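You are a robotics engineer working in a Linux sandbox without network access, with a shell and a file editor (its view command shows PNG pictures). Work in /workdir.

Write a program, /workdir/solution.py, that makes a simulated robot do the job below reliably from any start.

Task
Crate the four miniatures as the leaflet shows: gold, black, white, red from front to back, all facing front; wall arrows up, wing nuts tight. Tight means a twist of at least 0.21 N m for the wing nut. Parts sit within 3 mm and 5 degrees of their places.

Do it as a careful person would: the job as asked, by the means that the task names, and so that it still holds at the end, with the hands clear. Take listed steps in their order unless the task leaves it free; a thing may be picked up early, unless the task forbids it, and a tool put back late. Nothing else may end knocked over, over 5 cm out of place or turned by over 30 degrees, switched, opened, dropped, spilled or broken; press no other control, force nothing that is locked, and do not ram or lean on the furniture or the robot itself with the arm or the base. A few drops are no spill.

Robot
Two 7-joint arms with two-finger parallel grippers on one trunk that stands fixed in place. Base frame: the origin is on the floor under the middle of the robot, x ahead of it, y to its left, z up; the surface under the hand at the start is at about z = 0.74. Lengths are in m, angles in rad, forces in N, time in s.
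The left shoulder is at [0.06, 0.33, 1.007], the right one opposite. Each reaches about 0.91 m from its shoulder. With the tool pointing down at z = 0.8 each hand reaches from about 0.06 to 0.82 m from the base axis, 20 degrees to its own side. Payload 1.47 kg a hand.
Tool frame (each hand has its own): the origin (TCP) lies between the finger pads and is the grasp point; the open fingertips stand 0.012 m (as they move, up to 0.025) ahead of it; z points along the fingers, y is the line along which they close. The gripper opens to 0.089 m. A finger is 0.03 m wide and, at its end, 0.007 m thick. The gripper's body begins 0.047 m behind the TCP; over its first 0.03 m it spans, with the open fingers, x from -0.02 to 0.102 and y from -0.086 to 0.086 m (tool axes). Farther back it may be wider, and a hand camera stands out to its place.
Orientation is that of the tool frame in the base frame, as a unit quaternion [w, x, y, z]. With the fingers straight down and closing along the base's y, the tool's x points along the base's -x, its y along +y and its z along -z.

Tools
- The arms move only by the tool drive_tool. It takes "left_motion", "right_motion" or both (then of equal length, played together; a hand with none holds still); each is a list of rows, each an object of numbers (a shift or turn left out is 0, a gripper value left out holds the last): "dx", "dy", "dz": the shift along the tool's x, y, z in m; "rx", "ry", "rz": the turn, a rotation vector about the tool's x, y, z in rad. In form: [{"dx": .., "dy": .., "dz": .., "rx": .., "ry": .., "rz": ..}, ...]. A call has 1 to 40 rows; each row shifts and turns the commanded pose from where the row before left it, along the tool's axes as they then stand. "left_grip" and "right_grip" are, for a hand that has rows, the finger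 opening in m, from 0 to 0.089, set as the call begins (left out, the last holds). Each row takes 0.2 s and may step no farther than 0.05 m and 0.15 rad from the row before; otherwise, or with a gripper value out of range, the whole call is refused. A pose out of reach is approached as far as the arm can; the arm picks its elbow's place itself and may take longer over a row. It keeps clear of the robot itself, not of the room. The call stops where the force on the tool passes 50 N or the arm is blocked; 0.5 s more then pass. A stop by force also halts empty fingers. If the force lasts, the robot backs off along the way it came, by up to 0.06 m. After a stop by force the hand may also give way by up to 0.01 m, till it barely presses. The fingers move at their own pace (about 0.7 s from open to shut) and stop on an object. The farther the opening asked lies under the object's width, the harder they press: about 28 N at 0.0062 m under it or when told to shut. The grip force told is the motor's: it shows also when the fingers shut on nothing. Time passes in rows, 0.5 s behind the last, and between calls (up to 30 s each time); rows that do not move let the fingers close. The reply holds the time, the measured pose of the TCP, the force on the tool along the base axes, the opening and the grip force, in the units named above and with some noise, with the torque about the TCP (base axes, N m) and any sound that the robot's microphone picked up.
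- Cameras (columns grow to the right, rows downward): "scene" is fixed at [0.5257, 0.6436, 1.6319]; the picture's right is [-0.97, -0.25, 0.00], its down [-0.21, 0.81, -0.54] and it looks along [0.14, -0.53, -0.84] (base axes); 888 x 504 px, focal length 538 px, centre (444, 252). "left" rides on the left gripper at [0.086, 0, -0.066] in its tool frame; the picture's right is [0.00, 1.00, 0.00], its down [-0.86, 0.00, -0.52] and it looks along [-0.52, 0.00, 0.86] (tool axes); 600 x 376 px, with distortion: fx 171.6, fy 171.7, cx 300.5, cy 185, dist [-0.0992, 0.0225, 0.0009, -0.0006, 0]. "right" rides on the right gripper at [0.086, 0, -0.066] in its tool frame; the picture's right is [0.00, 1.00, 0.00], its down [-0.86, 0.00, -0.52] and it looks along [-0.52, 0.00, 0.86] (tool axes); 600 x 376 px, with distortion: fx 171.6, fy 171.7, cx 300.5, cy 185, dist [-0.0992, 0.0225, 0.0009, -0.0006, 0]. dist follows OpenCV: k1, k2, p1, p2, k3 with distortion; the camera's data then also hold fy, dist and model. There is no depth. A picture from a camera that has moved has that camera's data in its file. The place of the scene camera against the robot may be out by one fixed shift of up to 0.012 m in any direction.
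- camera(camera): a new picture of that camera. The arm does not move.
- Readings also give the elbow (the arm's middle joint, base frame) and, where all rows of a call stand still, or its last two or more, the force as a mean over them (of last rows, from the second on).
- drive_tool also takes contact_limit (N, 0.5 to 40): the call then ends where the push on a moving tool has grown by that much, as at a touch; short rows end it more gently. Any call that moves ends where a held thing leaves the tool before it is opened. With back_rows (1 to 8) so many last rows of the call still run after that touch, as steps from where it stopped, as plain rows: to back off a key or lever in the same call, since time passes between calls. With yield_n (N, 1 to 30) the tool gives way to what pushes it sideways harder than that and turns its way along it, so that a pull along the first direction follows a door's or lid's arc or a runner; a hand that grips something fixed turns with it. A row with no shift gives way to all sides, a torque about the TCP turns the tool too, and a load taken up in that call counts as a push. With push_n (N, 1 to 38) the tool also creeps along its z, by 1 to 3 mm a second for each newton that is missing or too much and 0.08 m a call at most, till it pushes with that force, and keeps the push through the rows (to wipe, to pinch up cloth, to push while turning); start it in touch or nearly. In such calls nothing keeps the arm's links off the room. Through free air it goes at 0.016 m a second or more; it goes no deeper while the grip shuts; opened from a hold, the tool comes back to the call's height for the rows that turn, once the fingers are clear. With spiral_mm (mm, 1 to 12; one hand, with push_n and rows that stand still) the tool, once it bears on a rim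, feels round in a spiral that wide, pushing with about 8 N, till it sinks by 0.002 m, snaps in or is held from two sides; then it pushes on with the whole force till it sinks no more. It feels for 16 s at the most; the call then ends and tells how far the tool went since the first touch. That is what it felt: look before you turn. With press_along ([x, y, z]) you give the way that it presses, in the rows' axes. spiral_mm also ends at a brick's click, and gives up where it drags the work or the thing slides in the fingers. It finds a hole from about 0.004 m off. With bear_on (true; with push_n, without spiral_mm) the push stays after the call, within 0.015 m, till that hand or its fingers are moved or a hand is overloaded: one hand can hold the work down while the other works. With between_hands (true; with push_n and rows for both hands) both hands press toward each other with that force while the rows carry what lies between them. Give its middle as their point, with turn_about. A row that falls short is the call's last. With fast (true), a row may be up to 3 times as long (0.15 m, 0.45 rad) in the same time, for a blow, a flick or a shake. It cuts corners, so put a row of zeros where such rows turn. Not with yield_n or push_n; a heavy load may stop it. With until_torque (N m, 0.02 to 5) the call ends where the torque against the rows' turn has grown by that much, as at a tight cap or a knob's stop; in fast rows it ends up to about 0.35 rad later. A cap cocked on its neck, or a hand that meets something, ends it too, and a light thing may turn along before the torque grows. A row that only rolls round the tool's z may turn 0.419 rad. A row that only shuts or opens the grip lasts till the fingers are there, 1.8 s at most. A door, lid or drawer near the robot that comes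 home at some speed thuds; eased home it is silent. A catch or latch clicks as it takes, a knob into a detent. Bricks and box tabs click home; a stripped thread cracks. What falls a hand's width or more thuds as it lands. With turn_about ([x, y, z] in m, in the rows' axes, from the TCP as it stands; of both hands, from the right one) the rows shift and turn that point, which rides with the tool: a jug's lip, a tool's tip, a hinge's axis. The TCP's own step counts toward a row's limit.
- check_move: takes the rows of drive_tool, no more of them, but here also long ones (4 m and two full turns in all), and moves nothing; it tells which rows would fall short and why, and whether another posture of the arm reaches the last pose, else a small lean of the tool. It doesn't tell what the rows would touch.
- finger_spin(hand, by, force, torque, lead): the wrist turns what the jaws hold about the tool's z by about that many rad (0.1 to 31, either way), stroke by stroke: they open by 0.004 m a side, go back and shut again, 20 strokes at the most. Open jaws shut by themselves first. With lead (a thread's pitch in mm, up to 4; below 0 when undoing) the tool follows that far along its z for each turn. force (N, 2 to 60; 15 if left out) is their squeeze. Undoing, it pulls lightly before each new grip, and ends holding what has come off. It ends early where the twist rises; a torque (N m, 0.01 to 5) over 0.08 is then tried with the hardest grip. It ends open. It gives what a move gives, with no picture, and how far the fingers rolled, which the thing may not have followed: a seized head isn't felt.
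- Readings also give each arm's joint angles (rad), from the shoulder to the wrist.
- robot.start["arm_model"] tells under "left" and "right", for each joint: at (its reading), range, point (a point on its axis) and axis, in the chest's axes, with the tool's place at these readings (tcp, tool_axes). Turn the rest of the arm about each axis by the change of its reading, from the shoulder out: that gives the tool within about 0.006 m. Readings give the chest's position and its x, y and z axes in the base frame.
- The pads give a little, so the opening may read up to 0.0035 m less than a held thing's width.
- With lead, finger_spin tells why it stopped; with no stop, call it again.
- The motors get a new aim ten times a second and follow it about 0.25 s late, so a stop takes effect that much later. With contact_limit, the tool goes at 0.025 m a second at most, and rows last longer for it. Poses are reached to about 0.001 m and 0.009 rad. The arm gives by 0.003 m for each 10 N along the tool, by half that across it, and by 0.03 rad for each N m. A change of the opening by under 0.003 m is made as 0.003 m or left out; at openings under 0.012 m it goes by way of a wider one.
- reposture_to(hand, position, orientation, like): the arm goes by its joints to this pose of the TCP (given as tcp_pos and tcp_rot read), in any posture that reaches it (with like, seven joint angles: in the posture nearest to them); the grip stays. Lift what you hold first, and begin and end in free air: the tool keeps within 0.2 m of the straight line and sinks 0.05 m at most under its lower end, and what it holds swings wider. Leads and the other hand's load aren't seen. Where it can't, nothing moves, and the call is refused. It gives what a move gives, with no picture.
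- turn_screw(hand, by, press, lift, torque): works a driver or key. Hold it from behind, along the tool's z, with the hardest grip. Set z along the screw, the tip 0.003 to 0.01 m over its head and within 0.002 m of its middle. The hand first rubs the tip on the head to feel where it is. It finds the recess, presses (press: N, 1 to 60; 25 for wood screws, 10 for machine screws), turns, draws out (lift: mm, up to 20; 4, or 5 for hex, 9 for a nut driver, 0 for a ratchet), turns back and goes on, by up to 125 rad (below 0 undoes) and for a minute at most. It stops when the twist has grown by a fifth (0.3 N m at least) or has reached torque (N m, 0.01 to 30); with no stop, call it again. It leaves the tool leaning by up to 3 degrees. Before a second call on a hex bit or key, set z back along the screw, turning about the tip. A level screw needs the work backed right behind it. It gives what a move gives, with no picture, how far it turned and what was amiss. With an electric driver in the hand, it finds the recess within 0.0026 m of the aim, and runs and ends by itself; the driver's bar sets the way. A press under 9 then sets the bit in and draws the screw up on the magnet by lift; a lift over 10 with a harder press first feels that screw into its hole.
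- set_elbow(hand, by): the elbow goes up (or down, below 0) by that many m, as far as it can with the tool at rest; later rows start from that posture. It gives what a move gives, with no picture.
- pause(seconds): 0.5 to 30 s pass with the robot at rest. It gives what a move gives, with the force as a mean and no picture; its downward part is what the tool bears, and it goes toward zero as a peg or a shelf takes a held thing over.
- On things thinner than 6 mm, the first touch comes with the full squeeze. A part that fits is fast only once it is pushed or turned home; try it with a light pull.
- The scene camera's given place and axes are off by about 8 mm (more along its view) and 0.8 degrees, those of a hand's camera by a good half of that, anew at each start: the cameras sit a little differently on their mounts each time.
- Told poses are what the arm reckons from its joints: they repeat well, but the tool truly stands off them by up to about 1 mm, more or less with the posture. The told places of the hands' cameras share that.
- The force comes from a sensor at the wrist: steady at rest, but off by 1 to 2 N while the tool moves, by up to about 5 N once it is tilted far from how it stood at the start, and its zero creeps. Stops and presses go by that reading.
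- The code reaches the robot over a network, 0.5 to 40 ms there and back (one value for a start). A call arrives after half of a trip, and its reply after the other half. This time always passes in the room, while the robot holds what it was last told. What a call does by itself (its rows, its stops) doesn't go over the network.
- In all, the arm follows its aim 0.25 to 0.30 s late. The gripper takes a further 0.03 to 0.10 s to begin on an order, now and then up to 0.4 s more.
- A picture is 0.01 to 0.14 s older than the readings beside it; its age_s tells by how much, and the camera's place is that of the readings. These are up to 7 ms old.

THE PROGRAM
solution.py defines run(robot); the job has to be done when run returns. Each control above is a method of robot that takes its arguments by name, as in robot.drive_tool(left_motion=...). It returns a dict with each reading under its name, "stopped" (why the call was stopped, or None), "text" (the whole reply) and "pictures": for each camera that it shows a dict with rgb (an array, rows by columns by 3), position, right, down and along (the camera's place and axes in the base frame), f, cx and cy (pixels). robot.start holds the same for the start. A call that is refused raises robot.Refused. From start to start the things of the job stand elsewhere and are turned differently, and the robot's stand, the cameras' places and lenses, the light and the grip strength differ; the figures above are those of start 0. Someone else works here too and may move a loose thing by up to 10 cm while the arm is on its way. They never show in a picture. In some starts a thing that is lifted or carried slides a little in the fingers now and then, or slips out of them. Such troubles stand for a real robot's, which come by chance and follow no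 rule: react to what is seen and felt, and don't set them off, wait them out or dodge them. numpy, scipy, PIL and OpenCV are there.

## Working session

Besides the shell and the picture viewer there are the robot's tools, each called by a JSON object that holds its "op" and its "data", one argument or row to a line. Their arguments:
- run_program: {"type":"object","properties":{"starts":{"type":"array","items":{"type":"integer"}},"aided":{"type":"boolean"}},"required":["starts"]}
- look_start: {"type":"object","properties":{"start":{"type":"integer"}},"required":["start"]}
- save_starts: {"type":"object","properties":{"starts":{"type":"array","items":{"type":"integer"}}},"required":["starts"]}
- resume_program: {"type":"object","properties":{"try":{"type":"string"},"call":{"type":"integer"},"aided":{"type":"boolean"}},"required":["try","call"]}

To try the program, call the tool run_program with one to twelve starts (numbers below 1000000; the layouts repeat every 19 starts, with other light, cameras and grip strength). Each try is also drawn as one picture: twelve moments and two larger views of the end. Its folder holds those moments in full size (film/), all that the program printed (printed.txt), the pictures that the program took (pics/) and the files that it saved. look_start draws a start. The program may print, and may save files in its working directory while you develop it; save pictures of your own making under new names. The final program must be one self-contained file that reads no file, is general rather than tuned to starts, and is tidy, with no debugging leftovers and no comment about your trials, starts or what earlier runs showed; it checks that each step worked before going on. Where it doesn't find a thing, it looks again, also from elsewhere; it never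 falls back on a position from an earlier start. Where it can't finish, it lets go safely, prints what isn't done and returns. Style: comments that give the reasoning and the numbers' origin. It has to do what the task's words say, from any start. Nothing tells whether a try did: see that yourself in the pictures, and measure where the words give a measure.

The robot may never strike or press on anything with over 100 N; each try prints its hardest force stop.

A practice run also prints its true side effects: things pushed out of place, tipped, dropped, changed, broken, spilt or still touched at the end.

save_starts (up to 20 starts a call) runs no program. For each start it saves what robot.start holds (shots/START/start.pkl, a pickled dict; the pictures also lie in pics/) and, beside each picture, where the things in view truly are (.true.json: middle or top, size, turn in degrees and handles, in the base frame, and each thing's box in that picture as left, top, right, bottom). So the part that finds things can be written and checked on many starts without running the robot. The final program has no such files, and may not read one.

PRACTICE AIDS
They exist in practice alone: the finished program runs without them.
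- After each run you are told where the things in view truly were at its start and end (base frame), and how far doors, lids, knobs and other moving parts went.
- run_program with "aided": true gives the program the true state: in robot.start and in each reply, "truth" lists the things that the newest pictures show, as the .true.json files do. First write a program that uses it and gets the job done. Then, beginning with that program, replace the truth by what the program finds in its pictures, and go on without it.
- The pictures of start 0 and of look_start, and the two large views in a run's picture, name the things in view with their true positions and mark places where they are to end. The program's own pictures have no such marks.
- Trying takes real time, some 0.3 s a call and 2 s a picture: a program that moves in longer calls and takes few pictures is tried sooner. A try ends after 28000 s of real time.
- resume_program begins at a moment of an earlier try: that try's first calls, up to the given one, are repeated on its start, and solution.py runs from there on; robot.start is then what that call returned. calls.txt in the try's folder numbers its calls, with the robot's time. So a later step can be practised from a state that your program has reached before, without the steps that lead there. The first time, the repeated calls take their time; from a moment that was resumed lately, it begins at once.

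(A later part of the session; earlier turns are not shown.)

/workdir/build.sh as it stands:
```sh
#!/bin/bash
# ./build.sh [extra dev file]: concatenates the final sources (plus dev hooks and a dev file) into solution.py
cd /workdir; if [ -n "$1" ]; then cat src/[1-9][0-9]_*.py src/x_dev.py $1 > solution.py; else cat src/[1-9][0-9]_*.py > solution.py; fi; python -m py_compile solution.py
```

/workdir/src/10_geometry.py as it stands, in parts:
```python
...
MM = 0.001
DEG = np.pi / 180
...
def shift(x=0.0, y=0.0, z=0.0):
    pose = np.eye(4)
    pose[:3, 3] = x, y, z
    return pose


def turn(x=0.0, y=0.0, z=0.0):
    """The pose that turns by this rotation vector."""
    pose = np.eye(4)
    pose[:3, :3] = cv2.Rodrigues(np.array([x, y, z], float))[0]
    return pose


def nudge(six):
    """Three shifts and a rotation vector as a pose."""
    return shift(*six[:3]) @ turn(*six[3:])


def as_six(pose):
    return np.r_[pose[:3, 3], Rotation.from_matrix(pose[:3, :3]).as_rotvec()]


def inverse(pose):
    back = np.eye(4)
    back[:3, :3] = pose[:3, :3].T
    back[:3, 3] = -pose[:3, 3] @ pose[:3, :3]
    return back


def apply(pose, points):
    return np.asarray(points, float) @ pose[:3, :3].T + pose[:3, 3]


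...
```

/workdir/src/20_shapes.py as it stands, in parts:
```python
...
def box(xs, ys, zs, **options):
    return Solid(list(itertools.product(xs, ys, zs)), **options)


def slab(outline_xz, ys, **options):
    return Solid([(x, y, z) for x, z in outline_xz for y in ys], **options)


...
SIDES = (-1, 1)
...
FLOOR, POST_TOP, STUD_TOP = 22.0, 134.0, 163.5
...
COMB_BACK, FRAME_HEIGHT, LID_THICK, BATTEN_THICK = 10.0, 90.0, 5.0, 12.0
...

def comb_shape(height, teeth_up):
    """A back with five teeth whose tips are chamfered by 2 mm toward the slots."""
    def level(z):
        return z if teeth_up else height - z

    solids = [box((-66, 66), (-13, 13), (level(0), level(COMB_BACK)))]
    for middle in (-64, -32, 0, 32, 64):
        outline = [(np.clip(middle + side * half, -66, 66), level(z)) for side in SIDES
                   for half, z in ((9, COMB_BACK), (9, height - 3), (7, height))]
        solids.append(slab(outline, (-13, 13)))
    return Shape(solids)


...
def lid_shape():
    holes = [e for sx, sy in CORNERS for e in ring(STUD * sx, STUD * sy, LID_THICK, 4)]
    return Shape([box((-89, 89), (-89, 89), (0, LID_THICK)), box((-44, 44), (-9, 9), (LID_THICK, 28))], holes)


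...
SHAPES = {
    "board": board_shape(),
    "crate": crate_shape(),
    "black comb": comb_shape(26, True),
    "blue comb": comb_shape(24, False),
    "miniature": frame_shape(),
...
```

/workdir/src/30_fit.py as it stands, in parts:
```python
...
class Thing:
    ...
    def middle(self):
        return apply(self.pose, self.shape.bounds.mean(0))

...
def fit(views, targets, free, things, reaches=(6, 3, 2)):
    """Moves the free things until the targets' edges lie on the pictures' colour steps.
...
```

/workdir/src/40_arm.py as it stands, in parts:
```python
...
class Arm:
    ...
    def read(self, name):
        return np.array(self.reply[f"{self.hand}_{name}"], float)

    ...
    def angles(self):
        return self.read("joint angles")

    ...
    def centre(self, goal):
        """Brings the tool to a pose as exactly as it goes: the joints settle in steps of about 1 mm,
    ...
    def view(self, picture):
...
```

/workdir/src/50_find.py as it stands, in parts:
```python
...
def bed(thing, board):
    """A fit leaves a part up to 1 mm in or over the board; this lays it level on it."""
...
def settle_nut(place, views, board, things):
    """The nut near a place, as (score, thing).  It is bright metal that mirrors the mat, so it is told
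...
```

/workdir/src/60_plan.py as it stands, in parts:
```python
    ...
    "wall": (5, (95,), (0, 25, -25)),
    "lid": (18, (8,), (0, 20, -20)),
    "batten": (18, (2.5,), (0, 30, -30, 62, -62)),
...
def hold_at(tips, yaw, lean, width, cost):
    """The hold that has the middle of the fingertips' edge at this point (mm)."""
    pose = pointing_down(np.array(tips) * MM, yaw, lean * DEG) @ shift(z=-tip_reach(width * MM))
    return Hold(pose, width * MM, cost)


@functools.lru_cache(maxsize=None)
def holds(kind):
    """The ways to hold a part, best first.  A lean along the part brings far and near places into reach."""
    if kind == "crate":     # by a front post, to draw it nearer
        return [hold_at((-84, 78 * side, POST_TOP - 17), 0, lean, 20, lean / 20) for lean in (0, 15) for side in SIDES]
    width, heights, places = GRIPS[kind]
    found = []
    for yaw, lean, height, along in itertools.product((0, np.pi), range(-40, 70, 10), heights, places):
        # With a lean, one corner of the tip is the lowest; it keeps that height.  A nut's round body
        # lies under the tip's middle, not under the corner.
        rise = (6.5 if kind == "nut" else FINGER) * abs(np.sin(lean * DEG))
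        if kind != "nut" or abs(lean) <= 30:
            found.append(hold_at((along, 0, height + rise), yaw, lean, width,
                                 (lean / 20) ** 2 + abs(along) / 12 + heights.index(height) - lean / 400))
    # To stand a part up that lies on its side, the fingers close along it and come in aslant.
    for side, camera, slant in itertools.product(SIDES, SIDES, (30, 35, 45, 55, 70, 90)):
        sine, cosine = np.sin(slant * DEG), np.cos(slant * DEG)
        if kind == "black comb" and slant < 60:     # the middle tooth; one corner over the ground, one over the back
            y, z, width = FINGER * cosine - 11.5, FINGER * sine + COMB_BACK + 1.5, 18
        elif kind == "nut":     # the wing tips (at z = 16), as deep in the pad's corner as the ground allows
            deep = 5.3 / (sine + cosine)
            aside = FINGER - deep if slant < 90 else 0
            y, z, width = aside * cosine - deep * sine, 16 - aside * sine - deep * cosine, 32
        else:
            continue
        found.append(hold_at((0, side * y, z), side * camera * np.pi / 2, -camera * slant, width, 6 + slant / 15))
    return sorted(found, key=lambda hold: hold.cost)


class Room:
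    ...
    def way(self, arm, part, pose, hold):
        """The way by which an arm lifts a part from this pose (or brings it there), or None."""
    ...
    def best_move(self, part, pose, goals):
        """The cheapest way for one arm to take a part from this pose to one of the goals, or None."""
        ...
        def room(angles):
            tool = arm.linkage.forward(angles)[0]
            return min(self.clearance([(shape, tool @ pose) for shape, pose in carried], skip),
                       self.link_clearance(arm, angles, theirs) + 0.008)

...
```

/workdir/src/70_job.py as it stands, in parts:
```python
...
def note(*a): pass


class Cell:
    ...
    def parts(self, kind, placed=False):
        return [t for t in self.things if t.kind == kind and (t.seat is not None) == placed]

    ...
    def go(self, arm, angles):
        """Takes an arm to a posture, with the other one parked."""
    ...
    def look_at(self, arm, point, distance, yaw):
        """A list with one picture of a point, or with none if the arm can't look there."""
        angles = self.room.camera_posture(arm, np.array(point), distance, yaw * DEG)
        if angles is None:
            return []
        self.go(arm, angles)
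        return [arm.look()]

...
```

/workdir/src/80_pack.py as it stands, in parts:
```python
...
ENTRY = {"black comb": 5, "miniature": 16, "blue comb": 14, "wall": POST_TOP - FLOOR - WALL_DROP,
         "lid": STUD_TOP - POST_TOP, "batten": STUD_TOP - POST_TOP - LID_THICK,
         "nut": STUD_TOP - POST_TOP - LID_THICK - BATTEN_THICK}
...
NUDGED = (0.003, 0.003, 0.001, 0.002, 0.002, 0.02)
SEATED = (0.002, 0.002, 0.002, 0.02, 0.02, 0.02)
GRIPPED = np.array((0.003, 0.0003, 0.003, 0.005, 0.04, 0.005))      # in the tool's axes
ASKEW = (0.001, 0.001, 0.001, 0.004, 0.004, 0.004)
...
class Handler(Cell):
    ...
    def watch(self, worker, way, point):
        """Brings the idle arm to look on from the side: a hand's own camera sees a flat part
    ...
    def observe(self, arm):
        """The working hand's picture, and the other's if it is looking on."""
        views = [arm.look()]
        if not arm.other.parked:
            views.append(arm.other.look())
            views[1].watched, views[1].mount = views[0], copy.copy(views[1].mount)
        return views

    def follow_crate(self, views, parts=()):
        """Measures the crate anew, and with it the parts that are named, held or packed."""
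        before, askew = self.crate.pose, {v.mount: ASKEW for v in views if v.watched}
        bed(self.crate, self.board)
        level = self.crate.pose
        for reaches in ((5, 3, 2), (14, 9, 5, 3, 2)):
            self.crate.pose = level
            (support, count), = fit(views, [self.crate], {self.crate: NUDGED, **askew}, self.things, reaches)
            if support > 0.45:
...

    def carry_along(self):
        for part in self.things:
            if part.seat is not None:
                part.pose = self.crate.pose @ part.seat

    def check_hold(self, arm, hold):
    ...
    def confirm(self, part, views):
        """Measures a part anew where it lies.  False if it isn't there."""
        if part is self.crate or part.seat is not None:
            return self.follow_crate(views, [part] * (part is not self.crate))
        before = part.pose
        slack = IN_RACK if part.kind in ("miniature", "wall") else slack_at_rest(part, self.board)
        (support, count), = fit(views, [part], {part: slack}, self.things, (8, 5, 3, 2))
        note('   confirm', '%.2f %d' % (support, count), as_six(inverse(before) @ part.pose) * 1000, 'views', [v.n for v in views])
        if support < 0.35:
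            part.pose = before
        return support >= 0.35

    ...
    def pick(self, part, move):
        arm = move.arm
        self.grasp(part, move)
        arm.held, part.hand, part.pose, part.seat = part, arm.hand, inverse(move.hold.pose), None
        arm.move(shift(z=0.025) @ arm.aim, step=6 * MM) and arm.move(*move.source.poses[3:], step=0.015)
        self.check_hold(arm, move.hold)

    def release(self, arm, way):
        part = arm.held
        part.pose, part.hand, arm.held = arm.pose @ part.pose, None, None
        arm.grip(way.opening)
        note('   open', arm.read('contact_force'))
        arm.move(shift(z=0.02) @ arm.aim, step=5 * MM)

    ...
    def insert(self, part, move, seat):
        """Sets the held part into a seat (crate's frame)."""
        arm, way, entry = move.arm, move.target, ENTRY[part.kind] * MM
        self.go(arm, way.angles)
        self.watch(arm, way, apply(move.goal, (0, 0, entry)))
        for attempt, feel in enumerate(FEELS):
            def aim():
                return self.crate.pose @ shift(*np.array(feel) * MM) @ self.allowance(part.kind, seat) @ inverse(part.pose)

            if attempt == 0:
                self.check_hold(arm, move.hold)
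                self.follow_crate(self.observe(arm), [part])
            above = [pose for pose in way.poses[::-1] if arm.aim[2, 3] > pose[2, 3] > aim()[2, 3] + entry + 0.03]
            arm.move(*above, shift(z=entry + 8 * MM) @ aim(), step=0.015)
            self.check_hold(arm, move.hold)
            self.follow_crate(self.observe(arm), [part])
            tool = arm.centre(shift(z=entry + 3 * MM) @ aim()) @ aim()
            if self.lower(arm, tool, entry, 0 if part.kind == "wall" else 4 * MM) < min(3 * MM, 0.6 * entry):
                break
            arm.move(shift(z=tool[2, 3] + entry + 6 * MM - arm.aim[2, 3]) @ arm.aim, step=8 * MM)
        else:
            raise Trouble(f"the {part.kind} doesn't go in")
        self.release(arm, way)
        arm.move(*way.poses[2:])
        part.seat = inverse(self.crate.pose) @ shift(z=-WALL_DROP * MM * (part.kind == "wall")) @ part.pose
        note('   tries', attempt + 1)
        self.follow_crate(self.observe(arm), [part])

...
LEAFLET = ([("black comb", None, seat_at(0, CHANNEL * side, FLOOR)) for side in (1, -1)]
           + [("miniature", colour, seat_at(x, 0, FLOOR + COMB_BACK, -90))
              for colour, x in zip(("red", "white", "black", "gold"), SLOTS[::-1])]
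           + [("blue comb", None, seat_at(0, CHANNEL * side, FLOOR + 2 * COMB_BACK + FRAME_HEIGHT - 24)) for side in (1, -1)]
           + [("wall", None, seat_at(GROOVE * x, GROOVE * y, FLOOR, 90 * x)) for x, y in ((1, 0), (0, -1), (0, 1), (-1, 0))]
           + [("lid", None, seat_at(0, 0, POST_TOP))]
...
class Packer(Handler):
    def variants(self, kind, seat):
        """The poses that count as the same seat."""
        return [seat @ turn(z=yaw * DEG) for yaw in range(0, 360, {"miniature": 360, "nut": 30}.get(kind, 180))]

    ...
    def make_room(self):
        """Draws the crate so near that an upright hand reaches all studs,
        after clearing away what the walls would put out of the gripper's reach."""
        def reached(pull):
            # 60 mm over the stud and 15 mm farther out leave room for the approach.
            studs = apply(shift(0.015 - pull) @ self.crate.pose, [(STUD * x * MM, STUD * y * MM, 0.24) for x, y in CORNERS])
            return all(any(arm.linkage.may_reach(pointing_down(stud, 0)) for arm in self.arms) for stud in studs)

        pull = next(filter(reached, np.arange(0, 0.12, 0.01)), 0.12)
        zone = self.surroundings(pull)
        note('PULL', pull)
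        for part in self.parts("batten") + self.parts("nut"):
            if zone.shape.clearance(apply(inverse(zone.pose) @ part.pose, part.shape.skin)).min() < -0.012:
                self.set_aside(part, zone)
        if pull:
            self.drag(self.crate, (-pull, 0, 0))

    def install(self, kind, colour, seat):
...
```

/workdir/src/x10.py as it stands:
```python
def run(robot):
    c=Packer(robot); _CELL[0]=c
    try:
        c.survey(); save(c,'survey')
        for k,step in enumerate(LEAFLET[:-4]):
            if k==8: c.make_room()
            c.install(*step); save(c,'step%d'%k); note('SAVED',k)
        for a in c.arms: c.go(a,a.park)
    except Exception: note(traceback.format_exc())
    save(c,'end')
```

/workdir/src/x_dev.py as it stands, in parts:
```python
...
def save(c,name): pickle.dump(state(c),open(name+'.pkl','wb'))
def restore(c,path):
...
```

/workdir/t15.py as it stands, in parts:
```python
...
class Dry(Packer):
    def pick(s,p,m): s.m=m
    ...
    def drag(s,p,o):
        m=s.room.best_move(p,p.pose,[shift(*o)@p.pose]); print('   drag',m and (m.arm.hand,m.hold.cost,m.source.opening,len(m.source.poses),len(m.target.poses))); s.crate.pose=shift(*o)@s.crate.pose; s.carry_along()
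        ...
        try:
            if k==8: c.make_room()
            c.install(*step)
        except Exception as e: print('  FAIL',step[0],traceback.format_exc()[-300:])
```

View /workdir/v/a.png

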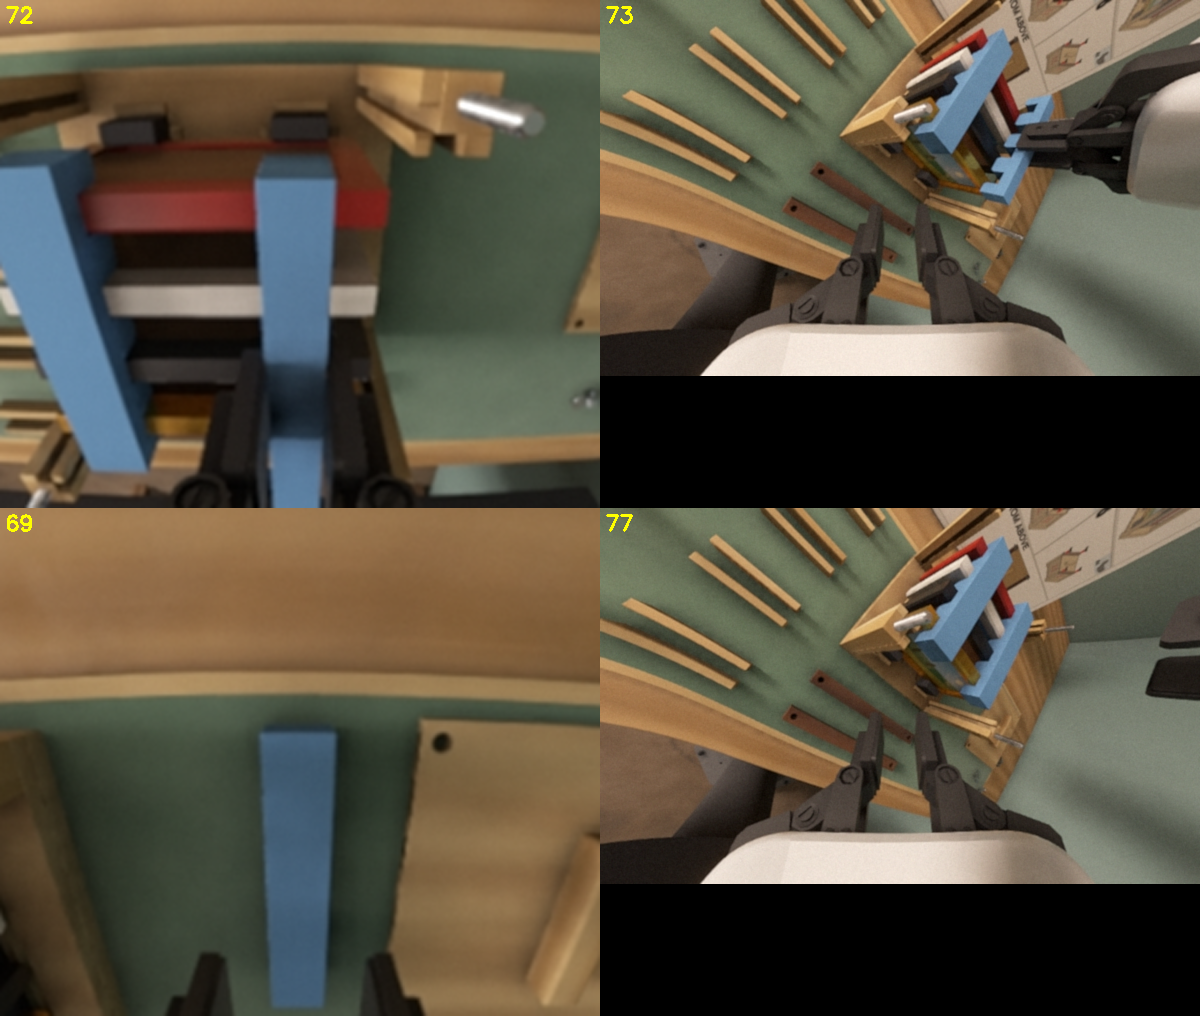

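```bash
cd /workdir
python - <<'E'
def sub(p,a,b,n=1):
    s=open(p).read(); assert a in s,(p,a); open(p,'w').write(s.replace(a,b) if n==0 else s.replace(a,b,n))
f='src/20_shapes.py'
sub(f,'''def comb_shape(height, teeth_up):
    """A back with five teeth whose tips are chamfered by 2 mm toward the slots."""
    def level(z):
        return z if teeth_up else height - z

    solids = [box((-66, 66), (-13, 13), (level(0), level(COMB_BACK)))]
''','''@functools.lru_cache(maxsize=None)
def comb_shape(kind, width=26):
    """A back with five teeth whose tips are chamfered by 2 mm toward the slots.
    It is of foam, and in a grip it narrows to the jaws' opening over its whole length."""
    def level(z):
        return z if kind == "black comb" else height - z

    height, ys = (26 if kind == "black comb" else 24), (-width / 2, width / 2)
    solids = [box((-66, 66), ys, (level(0), level(COMB_BACK)))]
''')
sub(f,"solids.append(slab(outline, (-13, 13)))","solids.append(slab(outline, ys))")
sub(f,'comb_shape(26, True)','comb_shape("black comb")')
sub(f,'comb_shape(24, False)','comb_shape("blue comb")')
sub(f,'box((-44, 44), (-9, 9), (LID_THICK, 28))','box((-44, 44), (-10, 10), (LID_THICK, 28))')
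f='src/60_plan.py'
sub(f,'''    if kind == "crate":     # by a front post, to draw it nearer
        return [hold_at((-84, 78 * side, POST_TOP - 17), 0, lean, 20, lean / 20) for lean in (0, 15) for side in SIDES]
''','')
sub(f,'"lid": (18,','"lid": (20,')
f='src/80_pack.py'
s=open(f).read()
a=s.index('    def follow_crate'); b=s.index('    def carry_along')
s=s[:a]+'''    def follow_crate(self, views):
        """Measures the crate anew.  A true fit finds 0.7 to 0.85 of its edges, a false one under 0.6."""
        bed(self.crate, self.board)
        before, tries = self.crate.pose, []
        free = {self.crate: NUDGED, **{v.mount: ASKEW for v in views if v.watched}}
        mounts = [v.mount.pose for v in views]
        for yaw, reaches in [(0, (5, 3, 2))] + [(yaw, (14, 9, 5, 3, 2)) for yaw in (0, 3, -3, 6, -6)]:
            self.crate.pose = before @ turn(z=yaw * DEG)
            self.carry_along()
            for view, view.mount.pose in zip(views, mounts):
                pass
            (support, count), = fit(views, [self.crate], free, self.things, reaches)
            tries.append((support * (count > 60), self.crate.pose, [v.mount.pose for v in views]))
            if support > 0.65 or count <= 60:
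                break
        support, pose, mounts = max(tries, key=lambda t: t[0]) if max(t[0] for t in tries) > 0.5 else (0, before, mounts)
        self.crate.pose = pose
        for view, view.mount.pose in zip(views, mounts):
            pass
        note('   crate', '%.2f %d' % (support, count), len(tries), as_six(inverse(before) @ self.crate.pose) * 1000, 'views', [v.n for v in views])
        self.carry_along()

    def measure(self, part, views):
        """Measures the crate, and against it a part that is held or packed.  False if the part isn't seen."""
        self.follow_crate(views)
        before, slack = part.pose, np.array(SEATED)
        if part.hand:
            # The pads keep it centred and in line with them; it can only slide and swing between them.
            part.pose = nudge(as_six(part.pose @ self.hold.pose) * (1, 0, 1, 0, 1, 0)) @ inverse(self.hold.pose)
            slack = (GRIPPED.reshape(2, 3) @ np.abs(part.pose[:3, :3])).ravel()
        fit(views, [part], {part: slack}, self.things, (8, 5, 3) if part.hand else (4, 2))
        free = {self.crate: np.multiply(NUDGED, 0.5), part: slack / 2, **{v.mount: ASKEW for v in views if v.watched}}
        support, count = fit(views, [self.crate, part], free, self.things, (2, 2))[1]
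        seen = support > 0.45 and count > 30
        part.pose = part.pose if seen else before
        part.seat = None if part.hand else inverse(self.crate.pose) @ part.pose
        note('   ', part.kind, '%.2f %d' % (support, count), as_six(part.pose @ self.hold.pose if part.hand else part.seat) * 1000)
        self.carry_along()
        return seen

'''+s[b:]
s=s.replace("self.follow_crate(self.observe(arm), [part])","self.measure(part, self.observe(arm))")
s=s.replace('''        if part is self.crate or part.seat is not None:
            return self.follow_crate(views, [part] * (part is not self.crate))
''','''        if part.seat is not None:
            return self.measure(part, views)
''')
s=s.replace('''inverse(move.hold.pose), None
''','''inverse(move.hold.pose), None
        if "comb" in part.kind and move.hold.width == 26 * MM:
            part.shape = comb_shape(part.kind, round(arm.opening / MM + 0.5))
''')
s=s.replace('''        part.pose, part.hand, arm.held = arm.pose @ part.pose, None, None
''','''        part.pose, part.shape, part.hand, arm.held = arm.pose @ part.pose, SHAPES[part.kind], None, None
''')
s=s.replace("GRIPPED = np.array((0.003, 0.0003, 0.003, 0.005, 0.04, 0.005))","GRIPPED = np.array((0.003, 0.0002, 0.003, 0.003, 0.04, 0.003))")
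s=s.replace("for x, y in ((1, 0), (0, -1), (0, 1), (-1, 0))]","for x, y in ((-1, 0), (1, 0), (0, -1), (0, 1))]")
s=s.replace('''        """Draws the crate so near that an upright hand reaches all studs,
        after clearing away what the walls would put out of the gripper's reach."""''','''        """How much nearer the crate has to come for an upright hand to reach all studs.
        Clears away what is in its path, and what its walls would put out of the gripper's reach."""''')
s=s.replace('''        if pull:
            self.drag(self.crate, (-pull, 0, 0))
''','''        return pull
''')
open(f,'w').write(s)
f='src/x10.py'
sub(f,"            if k==8: c.make_room()\n","            if k==8: pull=c.make_room()\n            if k==9 and pull: c.drag(c.parts('wall',True)[0],(-pull,0,0))\n")
sub('t15.py',"            if k==8: c.make_room()\n","            if k==8: pull=c.make_room()\n            if k==9 and pull: c.drag(c.parts('wall',True)[0],(-pull,0,0))\n")
E
cat > src/x11.py <<'E'
def closeups(c,nut):
    views=[]
    arm=c.right if nut.middle[1]<0.1 else c.left
    for yaw in (0,70,-70):
        views+=c.look_at(arm,nut.middle,0.15,yaw)
    others=[t for t in c.things if t is not nut and t is not c.board]
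    score,found=settle_nut(shift(*nut.middle),views,c.board,others)
    note('closeup',score,nut.pose[:3,3]*1e3,'->',found.pose[:3,3]*1e3,found.pose[:3,0],found.pose[:3,2],[v.n for v in views])
    nut.pose=found.pose
def rd(arm,tag=''):
    note(tag,'z %.2f'%(arm.pose[2,3]*1e3),'xy',arm.pose[:2,3]*1e3,'F',arm.read('contact_force'),'M',np.round(arm.read('moment'),3).tolist(),'w %.1f'%(arm.opening*1e3),'q7 %.2f q3 %.2f'%(arm.angles[6],arm.angles[2]),str(arm.reply['stopped'])[:70])
def run(robot):
    c=Packer(robot); _CELL[0]=c
    try:
        restore(c,'/workdir/runs/015_start3/end.pkl')
        for n in c.parts('nut'): note(n.pose[:3,3]*1e3,n.pose[:3,2])
        part=max(c.parts('nut'),key=lambda n:n.pose[2,2]); closeups(c,part)
        kind,_,seat=LEAFLET[-4]
        move=c.room.best_move(part,part.pose,[c.crate.pose@s for s in c.variants(kind,seat)])
        note('MOVE',move.arm.hand,move.hold.cost,move.target.angles)
        seat=inverse(c.crate.pose)@move.goal; arm,way=move.arm,move.target; entry=ENTRY['nut']*MM
        c.pick(part,move); c.go(arm,way.angles); c.watch(arm,way,apply(move.goal,(0,0,entry)))
        aim=lambda: c.crate.pose@seat@inverse(part.pose)
        c.measure(part,c.observe(arm))
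        arm.move(shift(z=entry+8*MM)@aim(),step=.015); c.measure(part,c.observe(arm))
        arm.move(shift(z=entry+3*MM)@aim()); c.measure(part,c.observe(arm))
        save(c,'hover'); note('seat z of tool',aim()[:3,3]*1e3)
        tool=arm.centre(shift(z=entry+2*MM)@aim())@aim(); rd(arm,'centred')
        for h in np.arange(entry+MM,0,-MM):
            arm.move(shift(z=h)@tool,step=MM); rd(arm,'h %.1f'%(h*1e3))
            if arm.read('contact_force')[2]>4: break
        c.measure(part,c.observe(arm))
    except Exception: note(traceback.format_exc())
    save(c,'end')
E
./build.sh src/x11.py
```

```text
(no output)
```

{"op": "resume_program", "data": {
  "try": "015_start3",
  "call": 532
}}

```text
start 3: the program ran to its end; ended at 908 s after 44 calls; force stops 0; side effects: crate nut1 is still touched; picture: runs/016_start3/film.png
truly, at the start (base frame, m): gold framed miniature middle [0.467, 0.17, 0.794], turned -90.0 degrees; crate wall middle [0.547, 0.335, 0.805], turned -90.0 degrees; black framed miniature middle [0.307, 0.17, 0.794], turned -90.0 degrees; crate wall middle [0.467, 0.335, 0.805], turned -90.0 degrees; white framed miniature middle [0.547, 0.17, 0.794], turned -90.0 degrees; crate wall middle [0.387, 0.335, 0.805], turned -90.0 degrees; red framed miniature middle [0.387, 0.17, 0.794], turned -90.0 degrees; crate wall middle [0.307, 0.335, 0.805], turned -90.0 degrees; black foam comb middle [0.342, -0.15, 0.762], turned -90.0 degrees; blue foam comb middle [0.507, -0.15, 0.761], turned -90.0 degrees; lid batten middle [0.349, -0.015, 0.755], turned 0.0 degrees; black foam comb middle [0.265, -0.362, 0.762], turned -166.0 degrees; blue foam comb middle [0.507, -0.208, 0.761], turned -90.0 degrees; lid batten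 middle [0.297, -0.015, 0.755], turned 0.0 degrees; crate lid middle [0.487, -0.345, 0.763], turned -90.0 degrees; wing nut middle [0.431, -0.471, 0.747], turned -83.0 degrees
truly, at the end (base frame, m): crate wall middle [0.408, -0.015, 0.827], turned -90.0 degrees; lid batten middle [0.485, -0.095, 0.895], turned -90.0 degrees; lid batten middle [0.485, 0.066, 0.895], turned -90.0 degrees; crate lid middle [0.486, -0.016, 0.897], turned -90.0 degrees; wing nut middle [0.431, -0.471, 0.747], turned -83.0 degrees; wing nut middle [0.404, -0.096, 0.916], turned 0.0 degrees; wing nut middle [0.361, -0.389, 0.755], turned -55.0 degrees; wing nut middle [0.388, -0.49, 0.747], turned -66.0 degrees; crate base middle [0.485, -0.015, 0.831], turned -90.0 degrees; crating job board middle [0.427, -0.015, 0.754], turned -90.0 degrees; leaflet middle [0.76, -0.012, 0.873], turned -82.0 degrees
```

```bash
cd /workdir; cut -c1-200 runs/016_start3/log.txt; ls runs/016_start3/views | tail -1; tail -3 runs/016_start3/calls.txt
```

```text
 851.0 cpu  0.5 [ 396.23 -487.15  746.33] [-0.92 -0.4   0.01]
 851.0 cpu  0.5 [ 439.39 -470.62  746.27] [-0.99 -0.15 -0.02]
 851.0 cpu  0.5 [ 369.48 -385.74  755.  ] [-0.8  -0.6   0.03]
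 851.0 cpu  0.5 [ 327.54 -320.59  747.65] [-0.    0.01  1.  ]
 863.4 cpu  1.1 closeup 0.44092427736011874 [ 327.54 -320.59  747.65] -> [ 326.92 -320.51  748.52] [ 1.   -0.02  0.  ] [-0.    0.01  1.  ] [0, 1, 2]
 863.4 cpu  1.1 MOVE right 0.0 [ 0.6  -0.21  0.    2.13 -0.    1.21  0.6 ]
 869.1 cpu  1.2    confirm 0.70 150 [-0.05 -0.35  0.01  0.74 -0.08 19.51] views [3]
 874.4 cpu  1.2    down [ 0.51 -0.24 -0.06 -1.63 -1.38  1.13] [0.6 0.5 0. ] None q3 -0.00
 875.4 cpu  1.2    shut 2.8 [0.6 0.2 2.1] 25.5
 884.8 cpu  1.2    watch True [-0.14  0.08  0.03]
 884.8 cpu  1.5    crate 0.74 442 1 [ 0.52  0.14 -0.13  0.15 -0.59  0.92] views [4, 5]
 884.8 cpu  1.7     nut 0.69 52 [ -0.19  -0.01   1.72  -0.04 -17.27  -0.18]
 887.8 cpu  1.9    crate 0.74 428 1 [-0.41 -0.55 -0.16  0.16 -0.29 -2.72] views [6, 7]
 887.8 cpu  2.1     nut 0.70 72 [ -2.27   0.01   4.54  -0.11 -23.03   0.09]
 889.3 cpu  2.3    crate 0.75 428 1 [ 0.57 -0.66  0.1  -0.07 -0.2  -0.58] views [8, 9]
 889.3 cpu  2.5     nut 0.67 55 [-1.9  -0.    2.72  0.05 -3.   -0.13]
 889.3 cpu  2.5 seat z of tool [405.79 -96.56 934.67]
 895.5 cpu  2.5 centred z 949.17 xy [406.09 -96.58] F [0.2 0.2 0.1] M [-0.02, 0.02, -0.01] w 2.8 q7 0.59 q3 0.04 None
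 896.9 cpu  2.5 h 13.5 z 948.27 xy [405.79 -96.78] F [0.1 0.4 0.1] M [-0.04, 0.02, -0.01] w 2.8 q7 0.59 q3 0.04 None
 898.2 cpu  2.5 h 12.5 z 947.27 xy [404.99 -96.68] F [0.3 0.1 0.1] M [-0.01, 0.05, -0.01] w 2.8 q7 0.59 q3 0.04 None
 899.6 cpu  2.5 h 11.5 z 946.07 xy [405.09 -96.78] F [0.3 0.3 0.1] M [-0.03, 0.05, -0.01] w 2.8 q7 0.59 q3 0.04 None
 900.9 cpu  2.5 h 10.5 z 944.97 xy [405.19 -96.58] F [ 0.5  0.3 -0.1] M [-0.03, 0.07, -0.01] w 2.8 q7 0.59 q3 0.04 None
 902.1 cpu  2.5 h 9.5 z 943.87 xy [404.89 -96.98] F [0.3 0.4 0.1] M [-0.05, 0.04, -0.02] w 2.8 q7 0.59 q3 0.04 None
 903.5 cpu  2.5 h 8.5 z 942.97 xy [405.19 -96.48] F [ 0.1  0.9 -0.3] M [-0.02, 0.02, -0.01] w 2.8 q7 0.59 q3 0.04 None
 904.8 cpu  2.5 h 7.5 z 941.77 xy [404.89 -96.28] F [-0.3  1.1 -0.2] M [-0.02, 0.01, -0.01] w 2.8 q7 0.59 q3 0.04 None
 906.2 cpu  2.5 h 6.5 z 941.77 xy [404.89 -96.28] F [-0.5  0.2  2.2] M [-0.04, 0.03, -0.01] w 2.8 q7 0.60 q3 0.04 None
 907.5 cpu  2.5 h 5.5 z 941.77 xy [404.89 -96.28] F [-1.5 -0.3  4.1] M [-0.06, 0.04, -0.01] w 2.8 q7 0.60 q3 0.04 None
 907.5 cpu  2.7    crate 0.77 413 1 [-0.24 -0.61  0.39 -0.16  0.43  2.55] views [10, 11]
 907.5 cpu  2.9     nut 0.71 57 [-4.51  0.02  2.13 -0.11 38.28  0.16]
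011.pkl
574 907.5 s drive_tool
575 907.5 s camera
576 907.5 s camera
```

```bash
cd /workdir && ls src runs && wc -l src/* && cat build.sh
```

```text
runs:
002_start0
003_start3
004_start3
005_start3
006_start3
007_start3
008_start3
009_start0
009_start9
010_start20
010_start21
010_start24
010_start25
011_start22
011_start23
011_start26
011_start27
011_start29
011_start30
011_start32
011_start33
011_start34
011_start35
011_start36
011_start37
012_start0
012_start12
012_start15
012_start3
012_start8
012_start9
013_start12
013_start8
014_start12
014_start8
015_start0
015_start12
015_start3
015_start9
016_start3

src:
10_geometry.py
20_shapes.py
30_fit.py
40_arm.py
50_find.py
60_plan.py
70_job.py
80_pack.py
x1.py
x10.py
x11.py
x2.py
x3.py
x4.py
x5.py
x6.py
x7.py
x8.py
x9.py
x_base.py
x_dev.py
    82 src/10_geometry.py
   236 src/20_shapes.py
   208 src/30_fit.py
   204 src/40_arm.py
   323 src/50_find.py
   216 src/60_plan.py
   175 src/70_job.py
   329 src/80_pack.py
    11 src/x1.py
    11 src/x10.py
    34 src/x11.py
    12 src/x2.py
    17 src/x3.py
    19 src/x4.py
    20 src/x5.py
    19 src/x6.py
    20 src/x7.py
    31 src/x8.py
     5 src/x9.py
    79 src/x_base.py
    25 src/x_dev.py
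  2076 total
#!/bin/bash
# ./build.sh [extra dev file]: concatenates the final sources (plus dev hooks and a dev file) into solution.py
cd /workdir; if [ -n "$1" ]; then cat src/[1-9][0-9]_*.py src/x_dev.py $1 > solution.py; else cat src/[1-9][0-9]_*.py > solution.py; fi; python -m py_compile solution.py
```

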